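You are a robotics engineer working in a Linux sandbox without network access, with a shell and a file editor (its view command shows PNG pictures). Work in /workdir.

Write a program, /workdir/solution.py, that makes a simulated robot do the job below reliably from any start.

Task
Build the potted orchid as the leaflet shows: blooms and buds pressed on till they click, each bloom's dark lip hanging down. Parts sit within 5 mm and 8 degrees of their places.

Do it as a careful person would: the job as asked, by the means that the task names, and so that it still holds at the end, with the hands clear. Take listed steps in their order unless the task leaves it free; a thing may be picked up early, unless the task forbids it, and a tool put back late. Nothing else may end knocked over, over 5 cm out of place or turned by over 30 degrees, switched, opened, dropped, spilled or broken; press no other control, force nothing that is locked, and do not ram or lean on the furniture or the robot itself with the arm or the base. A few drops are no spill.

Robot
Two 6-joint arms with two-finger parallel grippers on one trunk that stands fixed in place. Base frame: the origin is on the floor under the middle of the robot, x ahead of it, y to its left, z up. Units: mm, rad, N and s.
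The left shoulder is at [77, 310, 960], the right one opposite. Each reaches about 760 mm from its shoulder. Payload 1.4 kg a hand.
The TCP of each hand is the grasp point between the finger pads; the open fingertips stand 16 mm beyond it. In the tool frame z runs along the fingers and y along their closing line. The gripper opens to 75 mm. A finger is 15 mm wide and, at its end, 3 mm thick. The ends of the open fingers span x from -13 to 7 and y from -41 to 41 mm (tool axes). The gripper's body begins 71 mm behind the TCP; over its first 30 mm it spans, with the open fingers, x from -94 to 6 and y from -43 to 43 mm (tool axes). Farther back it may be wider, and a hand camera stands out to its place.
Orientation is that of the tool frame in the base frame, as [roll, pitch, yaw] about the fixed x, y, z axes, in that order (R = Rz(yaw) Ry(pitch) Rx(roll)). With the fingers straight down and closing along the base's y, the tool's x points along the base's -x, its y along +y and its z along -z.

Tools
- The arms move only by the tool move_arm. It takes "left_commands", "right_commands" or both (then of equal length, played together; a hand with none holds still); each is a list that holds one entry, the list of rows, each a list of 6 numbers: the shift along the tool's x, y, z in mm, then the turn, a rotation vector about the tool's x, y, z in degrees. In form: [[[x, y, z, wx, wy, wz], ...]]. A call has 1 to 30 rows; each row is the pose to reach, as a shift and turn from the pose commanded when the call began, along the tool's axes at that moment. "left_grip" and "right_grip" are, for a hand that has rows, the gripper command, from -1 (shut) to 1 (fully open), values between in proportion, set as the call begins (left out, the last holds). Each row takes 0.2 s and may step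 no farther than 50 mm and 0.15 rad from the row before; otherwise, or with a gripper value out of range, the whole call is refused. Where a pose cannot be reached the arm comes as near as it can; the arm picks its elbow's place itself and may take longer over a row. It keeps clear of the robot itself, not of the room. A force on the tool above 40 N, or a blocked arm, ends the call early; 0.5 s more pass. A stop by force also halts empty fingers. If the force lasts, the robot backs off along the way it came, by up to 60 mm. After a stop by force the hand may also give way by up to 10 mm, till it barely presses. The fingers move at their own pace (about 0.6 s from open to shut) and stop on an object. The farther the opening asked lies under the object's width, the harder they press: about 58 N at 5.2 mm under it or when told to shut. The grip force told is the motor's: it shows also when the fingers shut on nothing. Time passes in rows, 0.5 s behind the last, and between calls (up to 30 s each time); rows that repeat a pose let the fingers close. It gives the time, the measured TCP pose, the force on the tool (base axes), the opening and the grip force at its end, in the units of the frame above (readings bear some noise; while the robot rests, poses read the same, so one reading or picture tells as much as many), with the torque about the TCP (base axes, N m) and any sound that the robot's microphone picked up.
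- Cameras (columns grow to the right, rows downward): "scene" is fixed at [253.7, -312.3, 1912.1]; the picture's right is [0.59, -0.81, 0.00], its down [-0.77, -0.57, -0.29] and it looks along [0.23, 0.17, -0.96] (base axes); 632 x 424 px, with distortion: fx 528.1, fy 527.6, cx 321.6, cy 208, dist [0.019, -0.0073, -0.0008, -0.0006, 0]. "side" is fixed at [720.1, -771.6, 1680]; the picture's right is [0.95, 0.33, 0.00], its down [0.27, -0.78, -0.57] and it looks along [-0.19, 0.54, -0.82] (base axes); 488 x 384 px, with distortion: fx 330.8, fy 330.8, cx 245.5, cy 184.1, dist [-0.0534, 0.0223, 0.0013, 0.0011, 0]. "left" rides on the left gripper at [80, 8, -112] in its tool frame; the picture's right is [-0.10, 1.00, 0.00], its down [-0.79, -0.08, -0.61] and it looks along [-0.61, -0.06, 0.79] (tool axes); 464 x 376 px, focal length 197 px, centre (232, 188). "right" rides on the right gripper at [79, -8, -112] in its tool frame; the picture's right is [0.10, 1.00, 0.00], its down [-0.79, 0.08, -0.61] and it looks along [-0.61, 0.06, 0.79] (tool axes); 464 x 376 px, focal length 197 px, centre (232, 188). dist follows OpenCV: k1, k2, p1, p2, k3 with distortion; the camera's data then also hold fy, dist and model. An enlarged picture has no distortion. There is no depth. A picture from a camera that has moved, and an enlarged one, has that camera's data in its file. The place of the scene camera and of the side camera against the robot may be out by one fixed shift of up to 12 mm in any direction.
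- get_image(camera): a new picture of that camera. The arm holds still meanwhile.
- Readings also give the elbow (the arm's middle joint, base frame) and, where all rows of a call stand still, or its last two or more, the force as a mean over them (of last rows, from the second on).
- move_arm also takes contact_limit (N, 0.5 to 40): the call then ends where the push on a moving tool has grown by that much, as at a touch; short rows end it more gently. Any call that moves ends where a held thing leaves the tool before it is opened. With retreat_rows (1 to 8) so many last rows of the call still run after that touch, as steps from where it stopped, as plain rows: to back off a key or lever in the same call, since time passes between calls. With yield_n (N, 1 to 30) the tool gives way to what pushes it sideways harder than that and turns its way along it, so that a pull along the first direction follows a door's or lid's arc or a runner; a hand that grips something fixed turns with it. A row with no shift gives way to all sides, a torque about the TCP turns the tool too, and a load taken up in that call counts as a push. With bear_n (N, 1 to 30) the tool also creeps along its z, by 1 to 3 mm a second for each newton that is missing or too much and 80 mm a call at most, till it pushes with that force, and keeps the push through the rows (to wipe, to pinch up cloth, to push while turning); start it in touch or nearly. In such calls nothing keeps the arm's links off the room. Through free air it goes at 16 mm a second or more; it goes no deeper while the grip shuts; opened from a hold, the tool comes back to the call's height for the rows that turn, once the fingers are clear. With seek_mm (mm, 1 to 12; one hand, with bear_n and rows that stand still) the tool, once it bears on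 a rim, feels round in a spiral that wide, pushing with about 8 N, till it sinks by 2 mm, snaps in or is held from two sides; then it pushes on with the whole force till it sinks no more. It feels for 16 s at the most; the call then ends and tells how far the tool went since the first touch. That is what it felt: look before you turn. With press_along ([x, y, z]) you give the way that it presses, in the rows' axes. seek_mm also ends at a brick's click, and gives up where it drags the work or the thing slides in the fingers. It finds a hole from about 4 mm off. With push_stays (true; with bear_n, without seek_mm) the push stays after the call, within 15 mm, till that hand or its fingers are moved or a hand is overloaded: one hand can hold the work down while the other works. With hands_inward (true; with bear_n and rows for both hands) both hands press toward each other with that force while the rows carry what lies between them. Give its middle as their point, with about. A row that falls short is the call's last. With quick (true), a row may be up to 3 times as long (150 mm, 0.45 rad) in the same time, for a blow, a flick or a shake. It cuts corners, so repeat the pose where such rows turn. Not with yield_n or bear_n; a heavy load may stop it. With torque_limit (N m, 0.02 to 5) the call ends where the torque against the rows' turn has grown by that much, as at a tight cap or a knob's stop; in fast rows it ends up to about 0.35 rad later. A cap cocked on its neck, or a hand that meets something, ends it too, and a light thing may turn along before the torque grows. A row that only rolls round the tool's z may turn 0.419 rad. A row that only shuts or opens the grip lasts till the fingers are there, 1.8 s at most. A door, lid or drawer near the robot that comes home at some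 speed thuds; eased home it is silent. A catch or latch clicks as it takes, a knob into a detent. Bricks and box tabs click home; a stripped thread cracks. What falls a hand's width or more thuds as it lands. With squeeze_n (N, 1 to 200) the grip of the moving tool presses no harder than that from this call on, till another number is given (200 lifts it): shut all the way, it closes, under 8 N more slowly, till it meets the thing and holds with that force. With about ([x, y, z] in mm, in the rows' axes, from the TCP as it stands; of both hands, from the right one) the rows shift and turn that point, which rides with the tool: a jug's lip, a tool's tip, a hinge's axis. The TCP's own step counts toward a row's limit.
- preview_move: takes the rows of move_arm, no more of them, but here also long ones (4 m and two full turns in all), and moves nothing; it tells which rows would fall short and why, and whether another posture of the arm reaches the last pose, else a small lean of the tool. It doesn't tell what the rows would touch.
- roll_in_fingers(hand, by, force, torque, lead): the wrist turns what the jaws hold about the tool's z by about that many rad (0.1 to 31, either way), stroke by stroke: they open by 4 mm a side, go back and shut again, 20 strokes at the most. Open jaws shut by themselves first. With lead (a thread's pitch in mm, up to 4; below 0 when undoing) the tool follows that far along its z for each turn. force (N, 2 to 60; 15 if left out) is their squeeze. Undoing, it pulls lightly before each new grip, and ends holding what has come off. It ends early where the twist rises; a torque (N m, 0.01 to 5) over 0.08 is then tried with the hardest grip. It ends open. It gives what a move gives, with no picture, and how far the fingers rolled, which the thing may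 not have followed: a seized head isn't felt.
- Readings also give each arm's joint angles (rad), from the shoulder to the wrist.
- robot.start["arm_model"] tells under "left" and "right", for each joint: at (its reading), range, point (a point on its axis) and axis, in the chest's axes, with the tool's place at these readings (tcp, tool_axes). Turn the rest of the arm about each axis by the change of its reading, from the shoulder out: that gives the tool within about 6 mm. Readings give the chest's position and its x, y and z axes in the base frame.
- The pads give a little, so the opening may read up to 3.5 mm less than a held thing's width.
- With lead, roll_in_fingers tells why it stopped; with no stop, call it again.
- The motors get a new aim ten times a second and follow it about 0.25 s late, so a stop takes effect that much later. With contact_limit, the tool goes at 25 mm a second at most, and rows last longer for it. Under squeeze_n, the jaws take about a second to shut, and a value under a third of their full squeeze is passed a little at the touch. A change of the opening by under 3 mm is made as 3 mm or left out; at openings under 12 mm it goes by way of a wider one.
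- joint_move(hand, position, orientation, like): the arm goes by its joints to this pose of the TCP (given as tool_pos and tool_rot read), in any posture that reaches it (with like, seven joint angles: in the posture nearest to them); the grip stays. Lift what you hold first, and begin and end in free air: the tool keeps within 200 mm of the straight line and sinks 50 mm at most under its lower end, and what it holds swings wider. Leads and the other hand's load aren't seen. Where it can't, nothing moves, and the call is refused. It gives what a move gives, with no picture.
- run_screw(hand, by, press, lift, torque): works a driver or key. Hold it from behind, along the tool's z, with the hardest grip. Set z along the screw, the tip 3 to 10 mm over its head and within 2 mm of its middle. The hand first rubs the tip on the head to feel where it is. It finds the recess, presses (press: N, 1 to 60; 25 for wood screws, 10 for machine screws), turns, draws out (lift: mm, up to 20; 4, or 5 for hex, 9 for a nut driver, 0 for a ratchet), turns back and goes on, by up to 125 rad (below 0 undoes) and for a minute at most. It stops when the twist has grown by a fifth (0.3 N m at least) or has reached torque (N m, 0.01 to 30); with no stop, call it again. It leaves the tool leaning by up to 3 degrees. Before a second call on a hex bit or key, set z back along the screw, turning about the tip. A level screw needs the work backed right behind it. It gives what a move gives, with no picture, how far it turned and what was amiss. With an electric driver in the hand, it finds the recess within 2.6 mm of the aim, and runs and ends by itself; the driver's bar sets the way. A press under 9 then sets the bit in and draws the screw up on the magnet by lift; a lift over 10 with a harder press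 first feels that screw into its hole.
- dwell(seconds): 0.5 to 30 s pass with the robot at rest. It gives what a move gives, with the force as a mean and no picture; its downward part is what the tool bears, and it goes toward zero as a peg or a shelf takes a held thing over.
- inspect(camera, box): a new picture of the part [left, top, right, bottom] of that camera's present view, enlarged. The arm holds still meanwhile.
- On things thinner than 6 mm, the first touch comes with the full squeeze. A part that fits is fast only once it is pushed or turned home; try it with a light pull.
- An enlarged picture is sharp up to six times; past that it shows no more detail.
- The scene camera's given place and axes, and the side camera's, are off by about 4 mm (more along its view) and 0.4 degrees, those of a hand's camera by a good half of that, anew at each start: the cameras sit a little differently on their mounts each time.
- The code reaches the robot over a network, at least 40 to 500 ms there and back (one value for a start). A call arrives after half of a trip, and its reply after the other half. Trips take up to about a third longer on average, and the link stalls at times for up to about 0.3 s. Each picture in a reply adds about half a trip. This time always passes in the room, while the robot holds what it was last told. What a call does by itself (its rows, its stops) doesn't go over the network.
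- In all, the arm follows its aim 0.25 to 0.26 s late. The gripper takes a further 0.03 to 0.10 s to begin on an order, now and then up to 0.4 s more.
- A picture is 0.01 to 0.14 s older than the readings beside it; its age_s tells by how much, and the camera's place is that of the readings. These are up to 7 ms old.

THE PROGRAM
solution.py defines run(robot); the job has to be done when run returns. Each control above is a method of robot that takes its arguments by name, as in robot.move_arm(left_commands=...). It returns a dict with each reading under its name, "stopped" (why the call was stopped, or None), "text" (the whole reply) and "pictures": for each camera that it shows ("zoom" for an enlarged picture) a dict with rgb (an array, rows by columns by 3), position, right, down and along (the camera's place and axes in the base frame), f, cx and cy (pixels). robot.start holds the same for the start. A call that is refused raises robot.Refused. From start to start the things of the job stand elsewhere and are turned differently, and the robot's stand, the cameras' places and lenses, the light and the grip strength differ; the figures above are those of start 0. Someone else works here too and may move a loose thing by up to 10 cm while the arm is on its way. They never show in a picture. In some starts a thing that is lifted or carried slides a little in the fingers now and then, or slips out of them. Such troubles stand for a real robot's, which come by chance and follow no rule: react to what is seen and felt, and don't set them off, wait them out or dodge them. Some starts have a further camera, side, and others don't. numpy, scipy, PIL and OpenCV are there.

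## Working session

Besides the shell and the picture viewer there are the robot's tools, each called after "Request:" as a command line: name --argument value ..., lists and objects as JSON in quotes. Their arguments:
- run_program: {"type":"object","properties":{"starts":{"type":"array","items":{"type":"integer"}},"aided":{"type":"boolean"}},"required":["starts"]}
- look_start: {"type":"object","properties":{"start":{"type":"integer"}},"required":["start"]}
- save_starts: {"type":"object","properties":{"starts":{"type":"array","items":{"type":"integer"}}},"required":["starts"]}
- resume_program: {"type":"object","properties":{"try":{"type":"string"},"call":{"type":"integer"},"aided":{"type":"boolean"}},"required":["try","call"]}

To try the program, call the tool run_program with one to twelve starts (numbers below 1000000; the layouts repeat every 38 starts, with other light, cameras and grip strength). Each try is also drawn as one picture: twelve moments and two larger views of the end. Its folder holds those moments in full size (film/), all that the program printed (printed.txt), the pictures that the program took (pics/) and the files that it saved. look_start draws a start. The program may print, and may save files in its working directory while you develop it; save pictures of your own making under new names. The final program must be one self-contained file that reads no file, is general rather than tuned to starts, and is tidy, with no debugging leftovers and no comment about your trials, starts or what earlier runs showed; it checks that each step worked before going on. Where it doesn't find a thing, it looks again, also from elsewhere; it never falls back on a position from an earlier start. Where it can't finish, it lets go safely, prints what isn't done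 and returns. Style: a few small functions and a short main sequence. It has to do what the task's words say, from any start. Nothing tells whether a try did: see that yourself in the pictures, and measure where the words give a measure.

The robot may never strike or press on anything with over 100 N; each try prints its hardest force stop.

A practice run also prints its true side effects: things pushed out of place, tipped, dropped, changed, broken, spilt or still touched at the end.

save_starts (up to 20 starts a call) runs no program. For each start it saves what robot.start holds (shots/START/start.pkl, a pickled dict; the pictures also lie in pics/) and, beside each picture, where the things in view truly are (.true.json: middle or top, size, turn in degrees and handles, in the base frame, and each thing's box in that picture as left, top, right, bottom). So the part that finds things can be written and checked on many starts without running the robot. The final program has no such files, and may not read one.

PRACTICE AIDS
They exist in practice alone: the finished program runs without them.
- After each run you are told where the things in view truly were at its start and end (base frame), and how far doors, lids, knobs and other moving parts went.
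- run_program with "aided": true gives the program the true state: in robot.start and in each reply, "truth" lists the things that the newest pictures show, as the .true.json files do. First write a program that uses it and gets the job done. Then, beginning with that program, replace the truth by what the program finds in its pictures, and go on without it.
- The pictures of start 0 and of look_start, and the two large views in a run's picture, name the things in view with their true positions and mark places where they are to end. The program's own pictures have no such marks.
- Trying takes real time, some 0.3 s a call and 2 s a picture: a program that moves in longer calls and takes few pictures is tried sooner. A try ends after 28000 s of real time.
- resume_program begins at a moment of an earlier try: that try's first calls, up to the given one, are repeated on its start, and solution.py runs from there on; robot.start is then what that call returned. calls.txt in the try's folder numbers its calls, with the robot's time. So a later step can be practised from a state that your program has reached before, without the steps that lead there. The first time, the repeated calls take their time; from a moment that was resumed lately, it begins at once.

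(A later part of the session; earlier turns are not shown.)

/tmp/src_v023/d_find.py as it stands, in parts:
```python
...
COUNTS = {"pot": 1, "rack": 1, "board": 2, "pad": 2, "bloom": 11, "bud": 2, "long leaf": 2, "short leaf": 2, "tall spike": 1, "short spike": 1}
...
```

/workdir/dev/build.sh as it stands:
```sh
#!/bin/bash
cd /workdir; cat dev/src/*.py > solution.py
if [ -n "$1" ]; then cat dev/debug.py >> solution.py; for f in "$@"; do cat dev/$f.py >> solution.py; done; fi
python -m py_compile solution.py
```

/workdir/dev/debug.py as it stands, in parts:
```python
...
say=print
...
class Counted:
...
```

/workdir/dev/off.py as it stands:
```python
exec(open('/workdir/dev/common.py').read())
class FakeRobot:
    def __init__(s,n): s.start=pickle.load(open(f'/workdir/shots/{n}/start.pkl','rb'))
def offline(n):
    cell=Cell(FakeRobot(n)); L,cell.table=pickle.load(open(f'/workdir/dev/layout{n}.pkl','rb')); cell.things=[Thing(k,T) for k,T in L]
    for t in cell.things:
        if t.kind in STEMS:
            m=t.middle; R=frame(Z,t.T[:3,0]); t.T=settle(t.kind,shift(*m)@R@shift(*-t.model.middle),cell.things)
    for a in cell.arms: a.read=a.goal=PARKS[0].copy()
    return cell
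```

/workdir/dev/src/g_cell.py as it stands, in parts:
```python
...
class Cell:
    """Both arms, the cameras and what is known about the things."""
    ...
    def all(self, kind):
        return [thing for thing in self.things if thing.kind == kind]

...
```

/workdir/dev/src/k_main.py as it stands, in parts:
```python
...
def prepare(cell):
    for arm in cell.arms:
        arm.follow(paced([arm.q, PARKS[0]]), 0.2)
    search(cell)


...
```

```bash
cd /workdir
cat > dev/x10.py <<'E'


def run(robot):
    cell=Cell(Counted(robot)); prepare(cell)
    pickle.dump(([(t.kind,t.T) for t in cell.things],cell.table),open('layout.pkl','wb'))
    say({k:len(cell.all(k)) for k in COUNTS if len(cell.all(k))!=COUNTS[k]},cell.table[0].round())
E
dev/build.sh x10
```

```text
(no output)
```

Request:
run_program --starts '[5,11,12,13,14,15,16,17,18,19]'

```text
start 5: the program ran to its end; ended at 12 s after 11 calls; force stops 0; side effects: none; picture: runs/034_start5/film.png
truly, at the start (base frame, mm): orchid pot middle [470.0, 34.0, 779.0], turned -69.0 degrees; long orchid leaf middle [325.0, -34.0, 770.0], turned 0.0 degrees; long orchid leaf middle [325.0, 102.0, 770.0], turned 0.0 degrees; short orchid leaf middle [305.0, 34.0, 770.0], turned 0.0 degrees; short orchid leaf middle [305.0, -102.0, 770.0], turned 0.0 degrees; tall flower spike middle [470.0, 299.0, 759.0], turned -25.0 degrees; short flower spike middle [516.0, -326.0, 759.0], turned -153.0 degrees; orchid bloom middle [280.0, 205.0, 757.0], turned -88.0 degrees; orchid bloom middle [354.0, 207.0, 757.0], turned -53.0 degrees; orchid bloom middle [278.0, 279.0, 757.0], turned -108.0 degrees; orchid bloom middle [352.0, 281.0, 757.0], turned -38.0 degrees; orchid bloom middle [227.0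, 356.0, 749.0], turned -29.0 degrees; orchid bloom middle [350.0, 355.0, 757.0], turned -133.0 degrees; orchid bud middle [317.0, 525.0, 747.0], turned 53.0 degrees; orchid bloom middle [215.0, -231.0, 749.0], turned -155.0 degrees; orchid bloom middle [367.0, -171.0, 757.0], turned -57.0 degrees
truly, at the end (base frame, mm): orchid pot middle [470.0, 34.0, 779.0], turned -69.0 degrees; long orchid leaf middle [325.0, -34.0, 770.0], turned 0.0 degrees; long orchid leaf middle [325.0, 102.0, 770.0], turned 0.0 degrees; short orchid leaf middle [305.0, 34.0, 770.0], turned 0.0 degrees; short orchid leaf middle [305.0, -102.0, 770.0], turned 0.0 degrees; tall flower spike middle [470.0, 299.0, 759.0], turned -25.0 degrees; short flower spike middle [516.0, -326.0, 759.0], turned -153.0 degrees; orchid bloom middle [280.0, 205.0, 757.0], turned -88.0 degrees; orchid bloom middle [354.0, 207.0, 757.0], turned -53.0 degrees; orchid bloom middle [278.0, 279.0, 757.0], turned -108.0 degrees; orchid bloom middle [352.0, 281.0, 757.0], turned -38.0 degrees; orchid bloom middle [227.0, 356.0, 749.0], turned -29.0 degrees; orchid bloom middle [350.0, 355.0, 757.0], turned -133.0 degrees; orchid bud middle [317.0, 525.0, 747.0], turned 53.0 degrees; orchid bloom middle [215.0, -231.0, 749.0], turned -155.0 degrees; orchid bloom middle [367.0, -171.0, 757.0], turned -57.0 degrees
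{} [ 204. -568.]

start 11: the program ran to its end; ended at 18 s after 11 calls; force stops 0; side effects: none; picture: runs/034_start11/film.png
truly, at the start (base frame, mm): orchid pot middle [611.0, 41.0, 779.0], turned -89.0 degrees; long orchid leaf middle [425.0, 16.0, 770.0], turned 0.0 degrees; long orchid leaf middle [425.0, 152.0, 770.0], turned 0.0 degrees; short orchid leaf middle [405.0, 84.0, 770.0], turned 0.0 degrees; short orchid leaf middle [321.0, -59.0, 753.0], turned -63.0 degrees; tall flower spike middle [661.0, 352.0, 759.0], turned -63.0 degrees; short flower spike middle [570.0, -244.0, 759.0], turned -176.0 degrees; orchid bloom middle [384.0, 249.0, 757.0], turned -89.0 degrees; orchid bloom middle [458.0, 250.0, 757.0], turned -54.0 degrees; orchid bloom middle [342.0, 294.0, 749.0], turned 98.0 degrees; orchid bloom middle [569.0, 135.0, 749.0], turned -100.0 degrees; orchid bloom middle [432.0, 555.0, 749.0], turned 107.0 degrees; orchid bloom middle [328.0, 384.0, 749.0], turned 129.0 degrees; orchid bud middle [398.0, 433.0, 755.0], turned -63.0 degrees; orchid bloom middle [309.0, -339.0, 749.0], turned -136.0 degrees; orchid bloom middle [349.0, -134.0, 749.0], turned -173.0 degrees
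truly, at the end (base frame, mm): orchid pot middle [611.0, 41.0, 779.0], turned -89.0 degrees; long orchid leaf middle [425.0, 16.0, 770.0], turned 0.0 degrees; long orchid leaf middle [425.0, 152.0, 770.0], turned 0.0 degrees; short orchid leaf middle [405.0, 84.0, 770.0], turned 0.0 degrees; short orchid leaf middle [321.0, -59.0, 753.0], turned -63.0 degrees; tall flower spike middle [661.0, 352.0, 759.0], turned -63.0 degrees; short flower spike middle [570.0, -244.0, 759.0], turned -176.0 degrees; orchid bloom middle [384.0, 249.0, 757.0], turned -89.0 degrees; orchid bloom middle [458.0, 250.0, 757.0], turned -54.0 degrees; orchid bloom middle [342.0, 294.0, 749.0], turned 98.0 degrees; orchid bloom middle [569.0, 135.0, 749.0], turned -100.0 degrees; orchid bloom middle [432.0, 555.0, 749.0], turned 107.0 degrees; orchid bloom middle [328.0, 384.0, 749.0], turned 129.0 degrees; orchid bud middle [398.0, 433.0, 755.0], turned -63.0 degrees; orchid bloom middle [309.0, -339.0, 749.0], turned -136.0 degrees; orchid bloom middle [349.0, -134.0, 749.0], turned -173.0 degrees
{} [ 308. -530.]

start 12: the program ran to its end; ended at 16 s after 11 calls; force stops 0; side effects: none; picture: runs/034_start12/film.png
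truly, at the start (base frame, mm): orchid pot middle [564.0, 45.0, 779.0], turned -65.0 degrees; long orchid leaf middle [317.0, 26.0, 750.0], turned -178.0 degrees; long orchid leaf middle [375.0, 152.0, 770.0], turned 0.0 degrees; short orchid leaf middle [355.0, 84.0, 770.0], turned 0.0 degrees; short orchid leaf middle [355.0, -52.0, 770.0], turned 0.0 degrees; tall flower spike middle [523.0, 349.0, 759.0], turned -41.0 degrees; short flower spike middle [505.0, -276.0, 759.0], turned -129.0 degrees; orchid bloom middle [310.0, 574.0, 749.0], turned -162.0 degrees; orchid bloom middle [425.0, 241.0, 757.0], turned -54.0 degrees; orchid bloom middle [339.0, 269.0, 757.0], turned 82.0 degrees; orchid bloom middle [436.0, 77.0, 749.0], turned -18.0 degrees; orchid bloom middle [294.0, 333.0, 749.0], turned -84.0 degrees; orchid bloom middle [424.0, 389.0, 757.0], turned -134.0 degrees; orchid bud middle [300.0, 386.0, 747.0], turned 50.0 degrees; orchid bloom middle [346.0, -469.0, 749.0], turned 9.0 degrees; orchid bloom middle [331.0, -117.0, 757.0], turned -175.0 degrees
truly, at the end (base frame, mm): orchid pot middle [564.0, 45.0, 779.0], turned -65.0 degrees; long orchid leaf middle [317.0, 26.0, 750.0], turned -178.0 degrees; long orchid leaf middle [375.0, 152.0, 770.0], turned 0.0 degrees; short orchid leaf middle [355.0, 84.0, 770.0], turned 0.0 degrees; short orchid leaf middle [355.0, -52.0, 770.0], turned 0.0 degrees; tall flower spike middle [523.0, 349.0, 759.0], turned -41.0 degrees; short flower spike middle [505.0, -276.0, 759.0], turned -129.0 degrees; orchid bloom middle [310.0, 574.0, 749.0], turned -162.0 degrees; orchid bloom middle [425.0, 241.0, 757.0], turned -54.0 degrees; orchid bloom middle [339.0, 269.0, 757.0], turned 82.0 degrees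; orchid bloom middle [436.0, 77.0, 749.0], turned -18.0 degrees; orchid bloom middle [294.0, 333.0, 749.0], turned -84.0 degrees; orchid bloom middle [424.0, 389.0, 757.0], turned -134.0 degrees; orchid bud middle [300.0, 386.0, 747.0], turned 50.0 degrees; orchid bloom middle [346.0, -469.0, 749.0], turned 9.0 degrees; orchid bloom middle [331.0, -117.0, 757.0], turned -175.0 degrees
{} [ 248. -550.]

start 13: the program ran to its end; ended at 14 s after 11 calls; force stops 0; side effects: none; picture: runs/034_start13/film.png
truly, at the start (base frame, mm): orchid pot middle [518.0, 28.0, 779.0], turned 102.0 degrees; long orchid leaf middle [353.0, -40.0, 762.0], turned -177.0 degrees; long orchid leaf middle [356.0, 98.0, 770.0], turned 1.0 degrees; short orchid leaf middle [337.0, 30.0, 770.0], turned 1.0 degrees; short orchid leaf middle [338.0, -106.0, 770.0], turned 1.0 degrees; tall flower spike middle [524.0, 344.0, 759.0], turned -37.0 degrees; short flower spike middle [519.0, -281.0, 759.0], turned -139.0 degrees; orchid bloom middle [339.0, 189.0, 757.0], turned 108.0 degrees; orchid bloom middle [422.0, 204.0, 757.0], turned -57.0 degrees; orchid bloom middle [318.0, 470.0, 749.0], turned 62.0 degrees; orchid bloom middle [425.0, 278.0, 757.0], turned -42.0 degrees; orchid bloom middle [353.0, 355.0, 757.0], turned -82.0 degrees; orchid bloom middle [301.0, 247.0, 749.0], turned 73.0 degrees; orchid bud middle [303.0, 337.0, 747.0], turned 26.0 degrees; orchid bloom middle [293.0, -174.0, 749.0], turned 111.0 degrees; orchid bloom middle [310.0, -344.0, 757.0], turned -176.0 degrees
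truly, at the end (base frame, mm): orchid pot middle [518.0, 28.0, 779.0], turned 102.0 degrees; long orchid leaf middle [353.0, -40.0, 762.0], turned -177.0 degrees; long orchid leaf middle [356.0, 98.0, 770.0], turned 1.0 degrees; short orchid leaf middle [337.0, 30.0, 770.0], turned 1.0 degrees; short orchid leaf middle [338.0, -106.0, 770.0], turned 1.0 degrees; tall flower spike middle [524.0, 344.0, 759.0], turned -37.0 degrees; short flower spike middle [519.0, -281.0, 759.0], turned -139.0 degrees; orchid bloom middle [339.0, 189.0, 757.0], turned 108.0 degrees; orchid bloom middle [422.0, 204.0, 757.0], turned -57.0 degrees; orchid bloom middle [318.0, 470.0, 749.0], turned 62.0 degrees; orchid bloom middle [425.0, 278.0, 757.0], turned -42.0 degrees; orchid bloom middle [353.0, 355.0, 757.0], turned -82.0 degrees; orchid bloom middle [301.0, 247.0, 749.0], turned 73.0 degrees; orchid bud middle [303.0, 337.0, 747.0], turned 26.0 degrees; orchid bloom middle [293.0, -174.0, 749.0], turned 111.0 degrees; orchid bloom middle [310.0, -344.0, 757.0], turned -176.0 degrees
{} [ 254. -592.]

start 14: the program ran to its end; ended at 11 s after 11 calls; force stops 0; side effects: none; picture: runs/034_start14/film.png
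truly, at the start (base frame, mm): orchid pot middle [604.0, -64.0, 779.0], turned -179.0 degrees; long orchid leaf middle [460.0, -80.0, 770.0], turned 4.0 degrees; long orchid leaf middle [451.0, 55.0, 770.0], turned 4.0 degrees; short orchid leaf middle [435.0, -14.0, 770.0], turned 4.0 degrees; short orchid leaf middle [612.0, -234.0, 749.0], turned -7.0 degrees; tall flower spike middle [573.0, 249.0, 759.0], turned -41.0 degrees; short flower spike middle [703.0, -487.0, 759.0], turned -41.0 degrees; orchid bloom middle [311.0, 164.0, 749.0], turned -33.0 degrees; orchid bloom middle [463.0, 129.0, 757.0], turned -51.0 degrees; orchid bloom middle [651.0, 47.0, 749.0], turned 147.0 degrees; orchid bloom middle [370.0, 428.0, 749.0], turned 24.0 degrees; orchid bloom middle [380.0, 272.0, 757.0], turned -76.0 degrees; orchid bloom middle [453.0, 277.0, 757.0], turned -131.0 degrees; orchid bud middle [331.0, 356.0, 747.0], turned -54.0 degrees; orchid bloom middle [446.0, -436.0, 757.0], turned 154.0 degrees; orchid bloom middle [447.0, -234.0, 757.0], turned -55.0 degrees
truly, at the end (base frame, mm): orchid pot middle [604.0, -64.0, 779.0], turned -179.0 degrees; long orchid leaf middle [460.0, -80.0, 770.0], turned 4.0 degrees; long orchid leaf middle [451.0, 55.0, 770.0], turned 4.0 degrees; short orchid leaf middle [435.0, -14.0, 770.0], turned 4.0 degrees; short orchid leaf middle [612.0, -234.0, 749.0], turned -7.0 degrees; tall flower spike middle [573.0, 249.0, 759.0], turned -41.0 degrees; short flower spike middle [703.0, -487.0, 759.0], turned -41.0 degrees; orchid bloom middle [311.0, 164.0, 749.0], turned -33.0 degrees; orchid bloom middle [463.0, 129.0, 757.0], turned -51.0 degrees; orchid bloom middle [651.0, 47.0, 749.0], turned 147.0 degrees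; orchid bloom middle [370.0, 428.0, 749.0], turned 24.0 degrees; orchid bloom middle [380.0, 272.0, 757.0], turned -76.0 degrees; orchid bloom middle [453.0, 277.0, 757.0], turned -131.0 degrees; orchid bud middle [331.0, 356.0, 747.0], turned -54.0 degrees; orchid bloom middle [446.0, -436.0, 757.0], turned 154.0 degrees; orchid bloom middle [447.0, -234.0, 757.0], turned -55.0 degrees
{} [ 154. -634.]

start 15: the program ran to its end; ended at 13 s after 11 calls; force stops 0; side effects: none; picture: runs/034_start15/film.png
truly, at the start (base frame, mm): orchid pot middle [649.0, 75.0, 779.0], turned 4.0 degrees; long orchid leaf middle [475.0, 16.0, 770.0], turned 0.0 degrees; long orchid leaf middle [475.0, 152.0, 770.0], turned 0.0 degrees; short orchid leaf middle [455.0, 84.0, 770.0], turned 0.0 degrees; short orchid leaf middle [455.0, -52.0, 770.0], turned 0.0 degrees; tall flower spike middle [527.0, 312.0, 758.0], turned 3.0 degrees; short flower spike middle [691.0, -236.0, 759.0], turned -129.0 degrees; orchid bloom middle [380.0, 217.0, 749.0], turned 106.0 degrees; orchid bloom middle [661.0, -42.0, 749.0], turned -43.0 degrees; orchid bloom middle [380.0, 309.0, 749.0], turned -113.0 degrees; orchid bloom middle [370.0, 452.0, 749.0], turned 105.0 degrees; orchid bloom middle [374.0, 383.0, 749.0], turned 142.0 degrees; orchid bloom middle [535.0, 552.0, 749.0], turned -16.0 degrees; orchid bud middle [402.0, 497.0, 747.0], turned -139.0 degrees; orchid bloom middle [448.0, -143.0, 757.0], turned -96.0 degrees; orchid bloom middle [569.0, -405.0, 749.0], turned 86.0 degrees
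truly, at the end (base frame, mm): orchid pot middle [649.0, 75.0, 779.0], turned 4.0 degrees; long orchid leaf middle [475.0, 16.0, 770.0], turned 0.0 degrees; long orchid leaf middle [475.0, 152.0, 770.0], turned 0.0 degrees; short orchid leaf middle [455.0, 84.0, 770.0], turned 0.0 degrees; short orchid leaf middle [455.0, -52.0, 770.0], turned 0.0 degrees; tall flower spike middle [527.0, 312.0, 758.0], turned 3.0 degrees; short flower spike middle [691.0, -236.0, 759.0], turned -129.0 degrees; orchid bloom middle [380.0, 217.0, 749.0], turned 106.0 degrees; orchid bloom middle [661.0, -42.0, 749.0], turned -43.0 degrees; orchid bloom middle [380.0, 309.0, 749.0], turned -113.0 degrees; orchid bloom middle [370.0, 452.0, 749.0], turned 105.0 degrees; orchid bloom middle [374.0, 383.0, 749.0], turned 142.0 degrees; orchid bloom middle [535.0, 552.0, 749.0], turned -16.0 degrees; orchid bud middle [402.0, 497.0, 747.0], turned -139.0 degrees; orchid bloom middle [448.0, -143.0, 757.0], turned -96.0 degrees; orchid bloom middle [569.0, -405.0, 749.0], turned 86.0 degrees
{} [ 334. -538.]

start 16: the program ran to its end; ended at 13 s after 11 calls; force stops 0; side effects: none; picture: runs/034_start16/film.png
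truly, at the start (base frame, mm): orchid pot middle [561.0, -62.0, 779.0], turned -78.0 degrees; long orchid leaf middle [370.0, -33.0, 770.0], turned 5.0 degrees; long orchid leaf middle [357.0, 102.0, 770.0], turned 5.0 degrees; short orchid leaf middle [344.0, 33.0, 770.0], turned 5.0 degrees; short orchid leaf middle [356.0, -103.0, 770.0], turned 5.0 degrees; tall flower spike middle [542.0, 342.0, 759.0], turned -22.0 degrees; short flower spike middle [519.0, -281.0, 759.0], turned -139.0 degrees; orchid bloom middle [468.0, 96.0, 749.0], turned 26.0 degrees; orchid bloom middle [409.0, 188.0, 757.0], turned -59.0 degrees; orchid bloom middle [268.0, 177.0, 749.0], turned -165.0 degrees; orchid bloom middle [302.0, 440.0, 749.0], turned -177.0 degrees; orchid bloom middle [341.0, 383.0, 757.0], turned 171.0 degrees; orchid bloom middle [555.0, 74.0, 749.0], turned 166.0 degrees; orchid bud middle [341.0, 569.0, 747.0], turned 149.0 degrees; orchid bloom middle [369.0, -495.0, 749.0], turned -9.0 degrees; orchid bloom middle [456.0, -103.0, 749.0], turned 162.0 degrees
truly, at the end (base frame, mm): orchid pot middle [561.0, -62.0, 779.0], turned -78.0 degrees; long orchid leaf middle [370.0, -33.0, 770.0], turned 5.0 degrees; long orchid leaf middle [357.0, 102.0, 770.0], turned 5.0 degrees; short orchid leaf middle [344.0, 33.0, 770.0], turned 5.0 degrees; short orchid leaf middle [356.0, -103.0, 770.0], turned 5.0 degrees; tall flower spike middle [542.0, 342.0, 759.0], turned -22.0 degrees; short flower spike middle [519.0, -281.0, 759.0], turned -139.0 degrees; orchid bloom middle [468.0, 96.0, 749.0], turned 26.0 degrees; orchid bloom middle [409.0, 188.0, 757.0], turned -59.0 degrees; orchid bloom middle [268.0, 177.0, 749.0], turned -165.0 degrees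; orchid bloom middle [302.0, 440.0, 749.0], turned -177.0 degrees; orchid bloom middle [341.0, 383.0, 757.0], turned 171.0 degrees; orchid bloom middle [555.0, 74.0, 749.0], turned 166.0 degrees; orchid bud middle [341.0, 569.0, 747.0], turned 149.0 degrees; orchid bloom middle [369.0, -495.0, 749.0], turned -9.0 degrees; orchid bloom middle [456.0, -103.0, 749.0], turned 162.0 degrees
{} [ 252. -606.]

start 17: the program ran to its end; ended at 13 s after 11 calls; force stops 0; side effects: none; picture: runs/034_start17/film.png
truly, at the start (base frame, mm): orchid pot middle [523.0, 39.0, 779.0], turned 28.0 degrees; long orchid leaf middle [368.0, -32.0, 770.0], turned 1.0 degrees; long orchid leaf middle [366.0, 104.0, 770.0], turned 1.0 degrees; short orchid leaf middle [347.0, 36.0, 770.0], turned 1.0 degrees; short orchid leaf middle [349.0, -100.0, 770.0], turned 1.0 degrees; tall flower spike middle [649.0, 320.0, 759.0], turned -67.0 degrees; short flower spike middle [532.0, -297.0, 759.0], turned -149.0 degrees; orchid bloom middle [346.0, 212.0, 757.0], turned -88.0 degrees; orchid bloom middle [419.0, 215.0, 757.0], turned -53.0 degrees; orchid bloom middle [342.0, 286.0, 757.0], turned -108.0 degrees; orchid bloom middle [416.0, 289.0, 757.0], turned -38.0 degrees; orchid bloom middle [341.0, 410.0, 757.0], turned -13.0 degrees; orchid bloom middle [413.0, 363.0, 757.0], turned -133.0 degrees; orchid bud middle [404.0, 506.0, 747.0], turned -143.0 degrees; orchid bloom middle [477.0, -93.0, 749.0], turned 58.0 degrees; orchid bloom middle [616.0, -103.0, 749.0], turned 94.0 degrees
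truly, at the end (base frame, mm): orchid pot middle [523.0, 39.0, 779.0], turned 28.0 degrees; long orchid leaf middle [368.0, -32.0, 770.0], turned 1.0 degrees; long orchid leaf middle [366.0, 104.0, 770.0], turned 1.0 degrees; short orchid leaf middle [347.0, 36.0, 770.0], turned 1.0 degrees; short orchid leaf middle [349.0, -100.0, 770.0], turned 1.0 degrees; tall flower spike middle [649.0, 320.0, 759.0], turned -67.0 degrees; short flower spike middle [532.0, -297.0, 759.0], turned -149.0 degrees; orchid bloom middle [346.0, 212.0, 757.0], turned -88.0 degrees; orchid bloom middle [419.0, 215.0, 757.0], turned -53.0 degrees; orchid bloom middle [342.0, 286.0, 757.0], turned -108.0 degrees; orchid bloom middle [416.0, 289.0, 757.0], turned -38.0 degrees; orchid bloom middle [341.0, 410.0, 757.0], turned -13.0 degrees; orchid bloom middle [413.0, 363.0, 757.0], turned -133.0 degrees; orchid bud middle [404.0, 506.0, 747.0], turned -143.0 degrees; orchid bloom middle [477.0, -93.0, 749.0], turned 58.0 degrees; orchid bloom middle [616.0, -103.0, 749.0], turned 94.0 degrees
{} [ 248. -574.]

start 18: the program ran to its end; ended at 16 s after 11 calls; force stops 0; side effects: none; picture: runs/034_start18/film.png
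truly, at the start (base frame, mm): orchid pot middle [551.0, -25.0, 779.0], turned -82.0 degrees; long orchid leaf middle [362.0, -37.0, 770.0], turned -1.0 degrees; long orchid leaf middle [458.0, 97.0, 750.0], turned 3.0 degrees; short orchid leaf middle [343.0, 31.0, 770.0], turned -1.0 degrees; short orchid leaf middle [340.0, -104.0, 770.0], turned -1.0 degrees; tall flower spike middle [523.0, 299.0, 759.0], turned -41.0 degrees; short flower spike middle [519.0, -281.0, 759.0], turned -139.0 degrees; orchid bloom middle [308.0, 168.0, 757.0], turned 162.0 degrees; orchid bloom middle [581.0, 94.0, 749.0], turned 150.0 degrees; orchid bloom middle [323.0, 258.0, 757.0], turned -110.0 degrees; orchid bloom middle [433.0, 514.0, 749.0], turned 145.0 degrees; orchid bloom middle [276.0, 356.0, 749.0], turned 120.0 degrees; orchid bloom middle [397.0, 332.0, 757.0], turned -135.0 degrees; orchid bud middle [346.0, 387.0, 755.0], turned -2.0 degrees; orchid bloom middle [343.0, -192.0, 757.0], turned -89.0 degrees; orchid bloom middle [417.0, -191.0, 757.0], turned -54.0 degrees
truly, at the end (base frame, mm): orchid pot middle [551.0, -25.0, 779.0], turned -82.0 degrees; long orchid leaf middle [362.0, -37.0, 770.0], turned -1.0 degrees; long orchid leaf middle [458.0, 97.0, 750.0], turned 3.0 degrees; short orchid leaf middle [343.0, 31.0, 770.0], turned -1.0 degrees; short orchid leaf middle [340.0, -104.0, 770.0], turned -1.0 degrees; tall flower spike middle [523.0, 299.0, 759.0], turned -41.0 degrees; short flower spike middle [519.0, -281.0, 759.0], turned -139.0 degrees; orchid bloom middle [308.0, 168.0, 757.0], turned 162.0 degrees; orchid bloom middle [581.0, 94.0, 749.0], turned 150.0 degrees; orchid bloom middle [323.0, 258.0, 757.0], turned -110.0 degrees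; orchid bloom middle [433.0, 514.0, 749.0], turned 145.0 degrees; orchid bloom middle [276.0, 356.0, 749.0], turned 120.0 degrees; orchid bloom middle [397.0, 332.0, 757.0], turned -135.0 degrees; orchid bud middle [346.0, 387.0, 755.0], turned -2.0 degrees; orchid bloom middle [343.0, -192.0, 757.0], turned -89.0 degrees; orchid bloom middle [417.0, -191.0, 757.0], turned -54.0 degrees
{} [ 258. -584.]

start 19: the program ran to its end; ended at 15 s after 11 calls; force stops 0; side effects: none; picture: runs/034_start19/film.png
truly, at the start (base frame, mm): orchid pot middle [524.0, 59.0, 779.0], turned -39.0 degrees; long orchid leaf middle [375.0, -34.0, 770.0], turned 0.0 degrees; long orchid leaf middle [375.0, 102.0, 770.0], turned 0.0 degrees; short orchid leaf middle [272.0, 98.0, 749.0], turned -96.0 degrees; short orchid leaf middle [322.0, -109.0, 762.0], turned -10.0 degrees; tall flower spike middle [596.0, 335.0, 759.0], turned -40.0 degrees; short flower spike middle [565.0, -306.0, 759.0], turned -176.0 degrees; orchid bloom middle [314.0, 185.0, 749.0], turned -85.0 degrees; orchid bloom middle [417.0, 178.0, 757.0], turned -51.0 degrees; orchid bloom middle [325.0, 270.0, 757.0], turned -50.0 degrees; orchid bloom middle [278.0, 349.0, 749.0], turned -174.0 degrees; orchid bloom middle [305.0, 527.0, 749.0], turned -20.0 degrees; orchid bloom middle [408.0, 325.0, 757.0], turned -131.0 degrees; orchid bud middle [316.0, 426.0, 747.0], turned 98.0 degrees; orchid bloom middle [489.0, -89.0, 749.0], turned 123.0 degrees; orchid bloom middle [320.0, -183.0, 757.0], turned 12.0 degrees
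truly, at the end (base frame, mm): orchid pot middle [524.0, 59.0, 779.0], turned -39.0 degrees; long orchid leaf middle [375.0, -34.0, 770.0], turned 0.0 degrees; long orchid leaf middle [375.0, 102.0, 770.0], turned 0.0 degrees; short orchid leaf middle [272.0, 98.0, 749.0], turned -96.0 degrees; short orchid leaf middle [322.0, -109.0, 762.0], turned -10.0 degrees; tall flower spike middle [596.0, 335.0, 759.0], turned -40.0 degrees; short flower spike middle [565.0, -306.0, 759.0], turned -176.0 degrees; orchid bloom middle [314.0, 185.0, 749.0], turned -85.0 degrees; orchid bloom middle [417.0, 178.0, 757.0], turned -51.0 degrees; orchid bloom middle [325.0, 270.0, 757.0], turned -50.0 degrees; orchid bloom middle [278.0, 349.0, 749.0], turned -174.0 degrees; orchid bloom middle [305.0, 527.0, 749.0], turned -20.0 degrees; orchid bloom middle [408.0, 325.0, 757.0], turned -131.0 degrees; orchid bud middle [316.0, 426.0, 747.0], turned 98.0 degrees; orchid bloom middle [489.0, -89.0, 749.0], turned 123.0 degrees; orchid bloom middle [320.0, -183.0, 757.0], turned 12.0 degrees
{} [ 252. -580.]
```

```bash
cd /workdir; ls dev dev/src; wc -l dev/src/*; cat dev/build.sh; cat dev/ed.py
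```

```text
dev:
004_zoom.json
004_zoom.png
006_zoom.json
006_zoom.png
009_zoom.json
009_zoom.png
012_zoom.json
012_zoom.png
016_zoom.json
016_zoom.png
an1.py
an2.py
an3.py
an4.py
an5.py
an6.py
an7.py
an8.py
an9.py
armerr.py
armerr5.pkl
bloom.pkl
build.sh
common.py
debug.py
devarm.py
e1.py
e2.py
e3.py
e4.py
e5.py
e6.py
e7.py
ed.py
f1.py
f10.py
f11.py
f12.py
f13.py
f2.py
f3.py
f4.py
f5.py
f6.py
f7.py
f8.py
f9.py
fitbloom.py
fitfinger.py
fitleaf.py
fitpot.py
fitpot2.py
fitspike.py
g1.py
g2.py
g3.py
g4.py
g5.py
g6.py
g7.py
hook.py
kin0.py
layout0.pkl
layout1.pkl
layout10.pkl
layout2.pkl
layout3.pkl
layout4.pkl
layout6.pkl
layout7.pkl
layout8.pkl
layout9.pkl
lg.sh
mock.py
mont.py
off.py
pegs.py
show.py
spike_short.pkl
spike_tall.pkl
src
t1.py
t2.py
t3.py
t4.py
t5.py
t6.py
tmp.pkl
tr.py
tr2.py
x1.py
x10.py
x2.py
x3.py
x4.py
x5.py
x6.py
x7.py
x8.py
x8b.py
x9.py

dev/src:
a_geom.py
b_models.py
c_vision.py
d_find.py
e_arm.py
f_space.py
g_cell.py
h_plan.py
i_look.py
j_hand.py
k_main.py
   148 dev/src/a_geom.py
   182 dev/src/b_models.py
   295 dev/src/c_vision.py
   211 dev/src/d_find.py
   219 dev/src/e_arm.py
   137 dev/src/f_space.py
   229 dev/src/g_cell.py
   278 dev/src/h_plan.py
   156 dev/src/i_look.py
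   306 dev/src/j_hand.py
    75 dev/src/k_main.py
  2236 total
#!/bin/bash
cd /workdir; cat dev/src/*.py > solution.py
if [ -n "$1" ]; then cat dev/debug.py >> solution.py; for f in "$@"; do cat dev/$f.py >> solution.py; done; fi
python -m py_compile solution.py
"""sub(file, old, new): exact unique replacement in dev/src"""
import glob
def sub(f,old,new):
    p=glob.glob('/workdir/dev/src/%s_*.py'%f)[0] if len(f)==1 else f
    s=open(p).read(); assert s.count(old)==1,(p,s.count(old),old[:60]); open(p,'w').write(s.replace(old,new))
def redef(f,name,new):
    """replace a top-level def/class, or a method (name with 4 leading blanks)"""
    import re
    p=glob.glob('/workdir/dev/src/%s_*.py'%f)[0]; s=open(p).read(); ind=name[:len(name)-len(name.lstrip())]
    m=re.search(r'^%s(def|class) %s\b.*?(?=^\n*%s|\Z)'%(ind,name.strip(),r'\n(?=\S)' if not ind else r'\n(?= {0,4}\S)'),s,re.S|re.M); assert m,name
    if new: s=s[:m.start()]+new.strip('\n')+'\n'+s[m.end():]
    else: s=s[:m.start()]+s[m.end():].lstrip('\n')
    open(p,'w').write(s)
```

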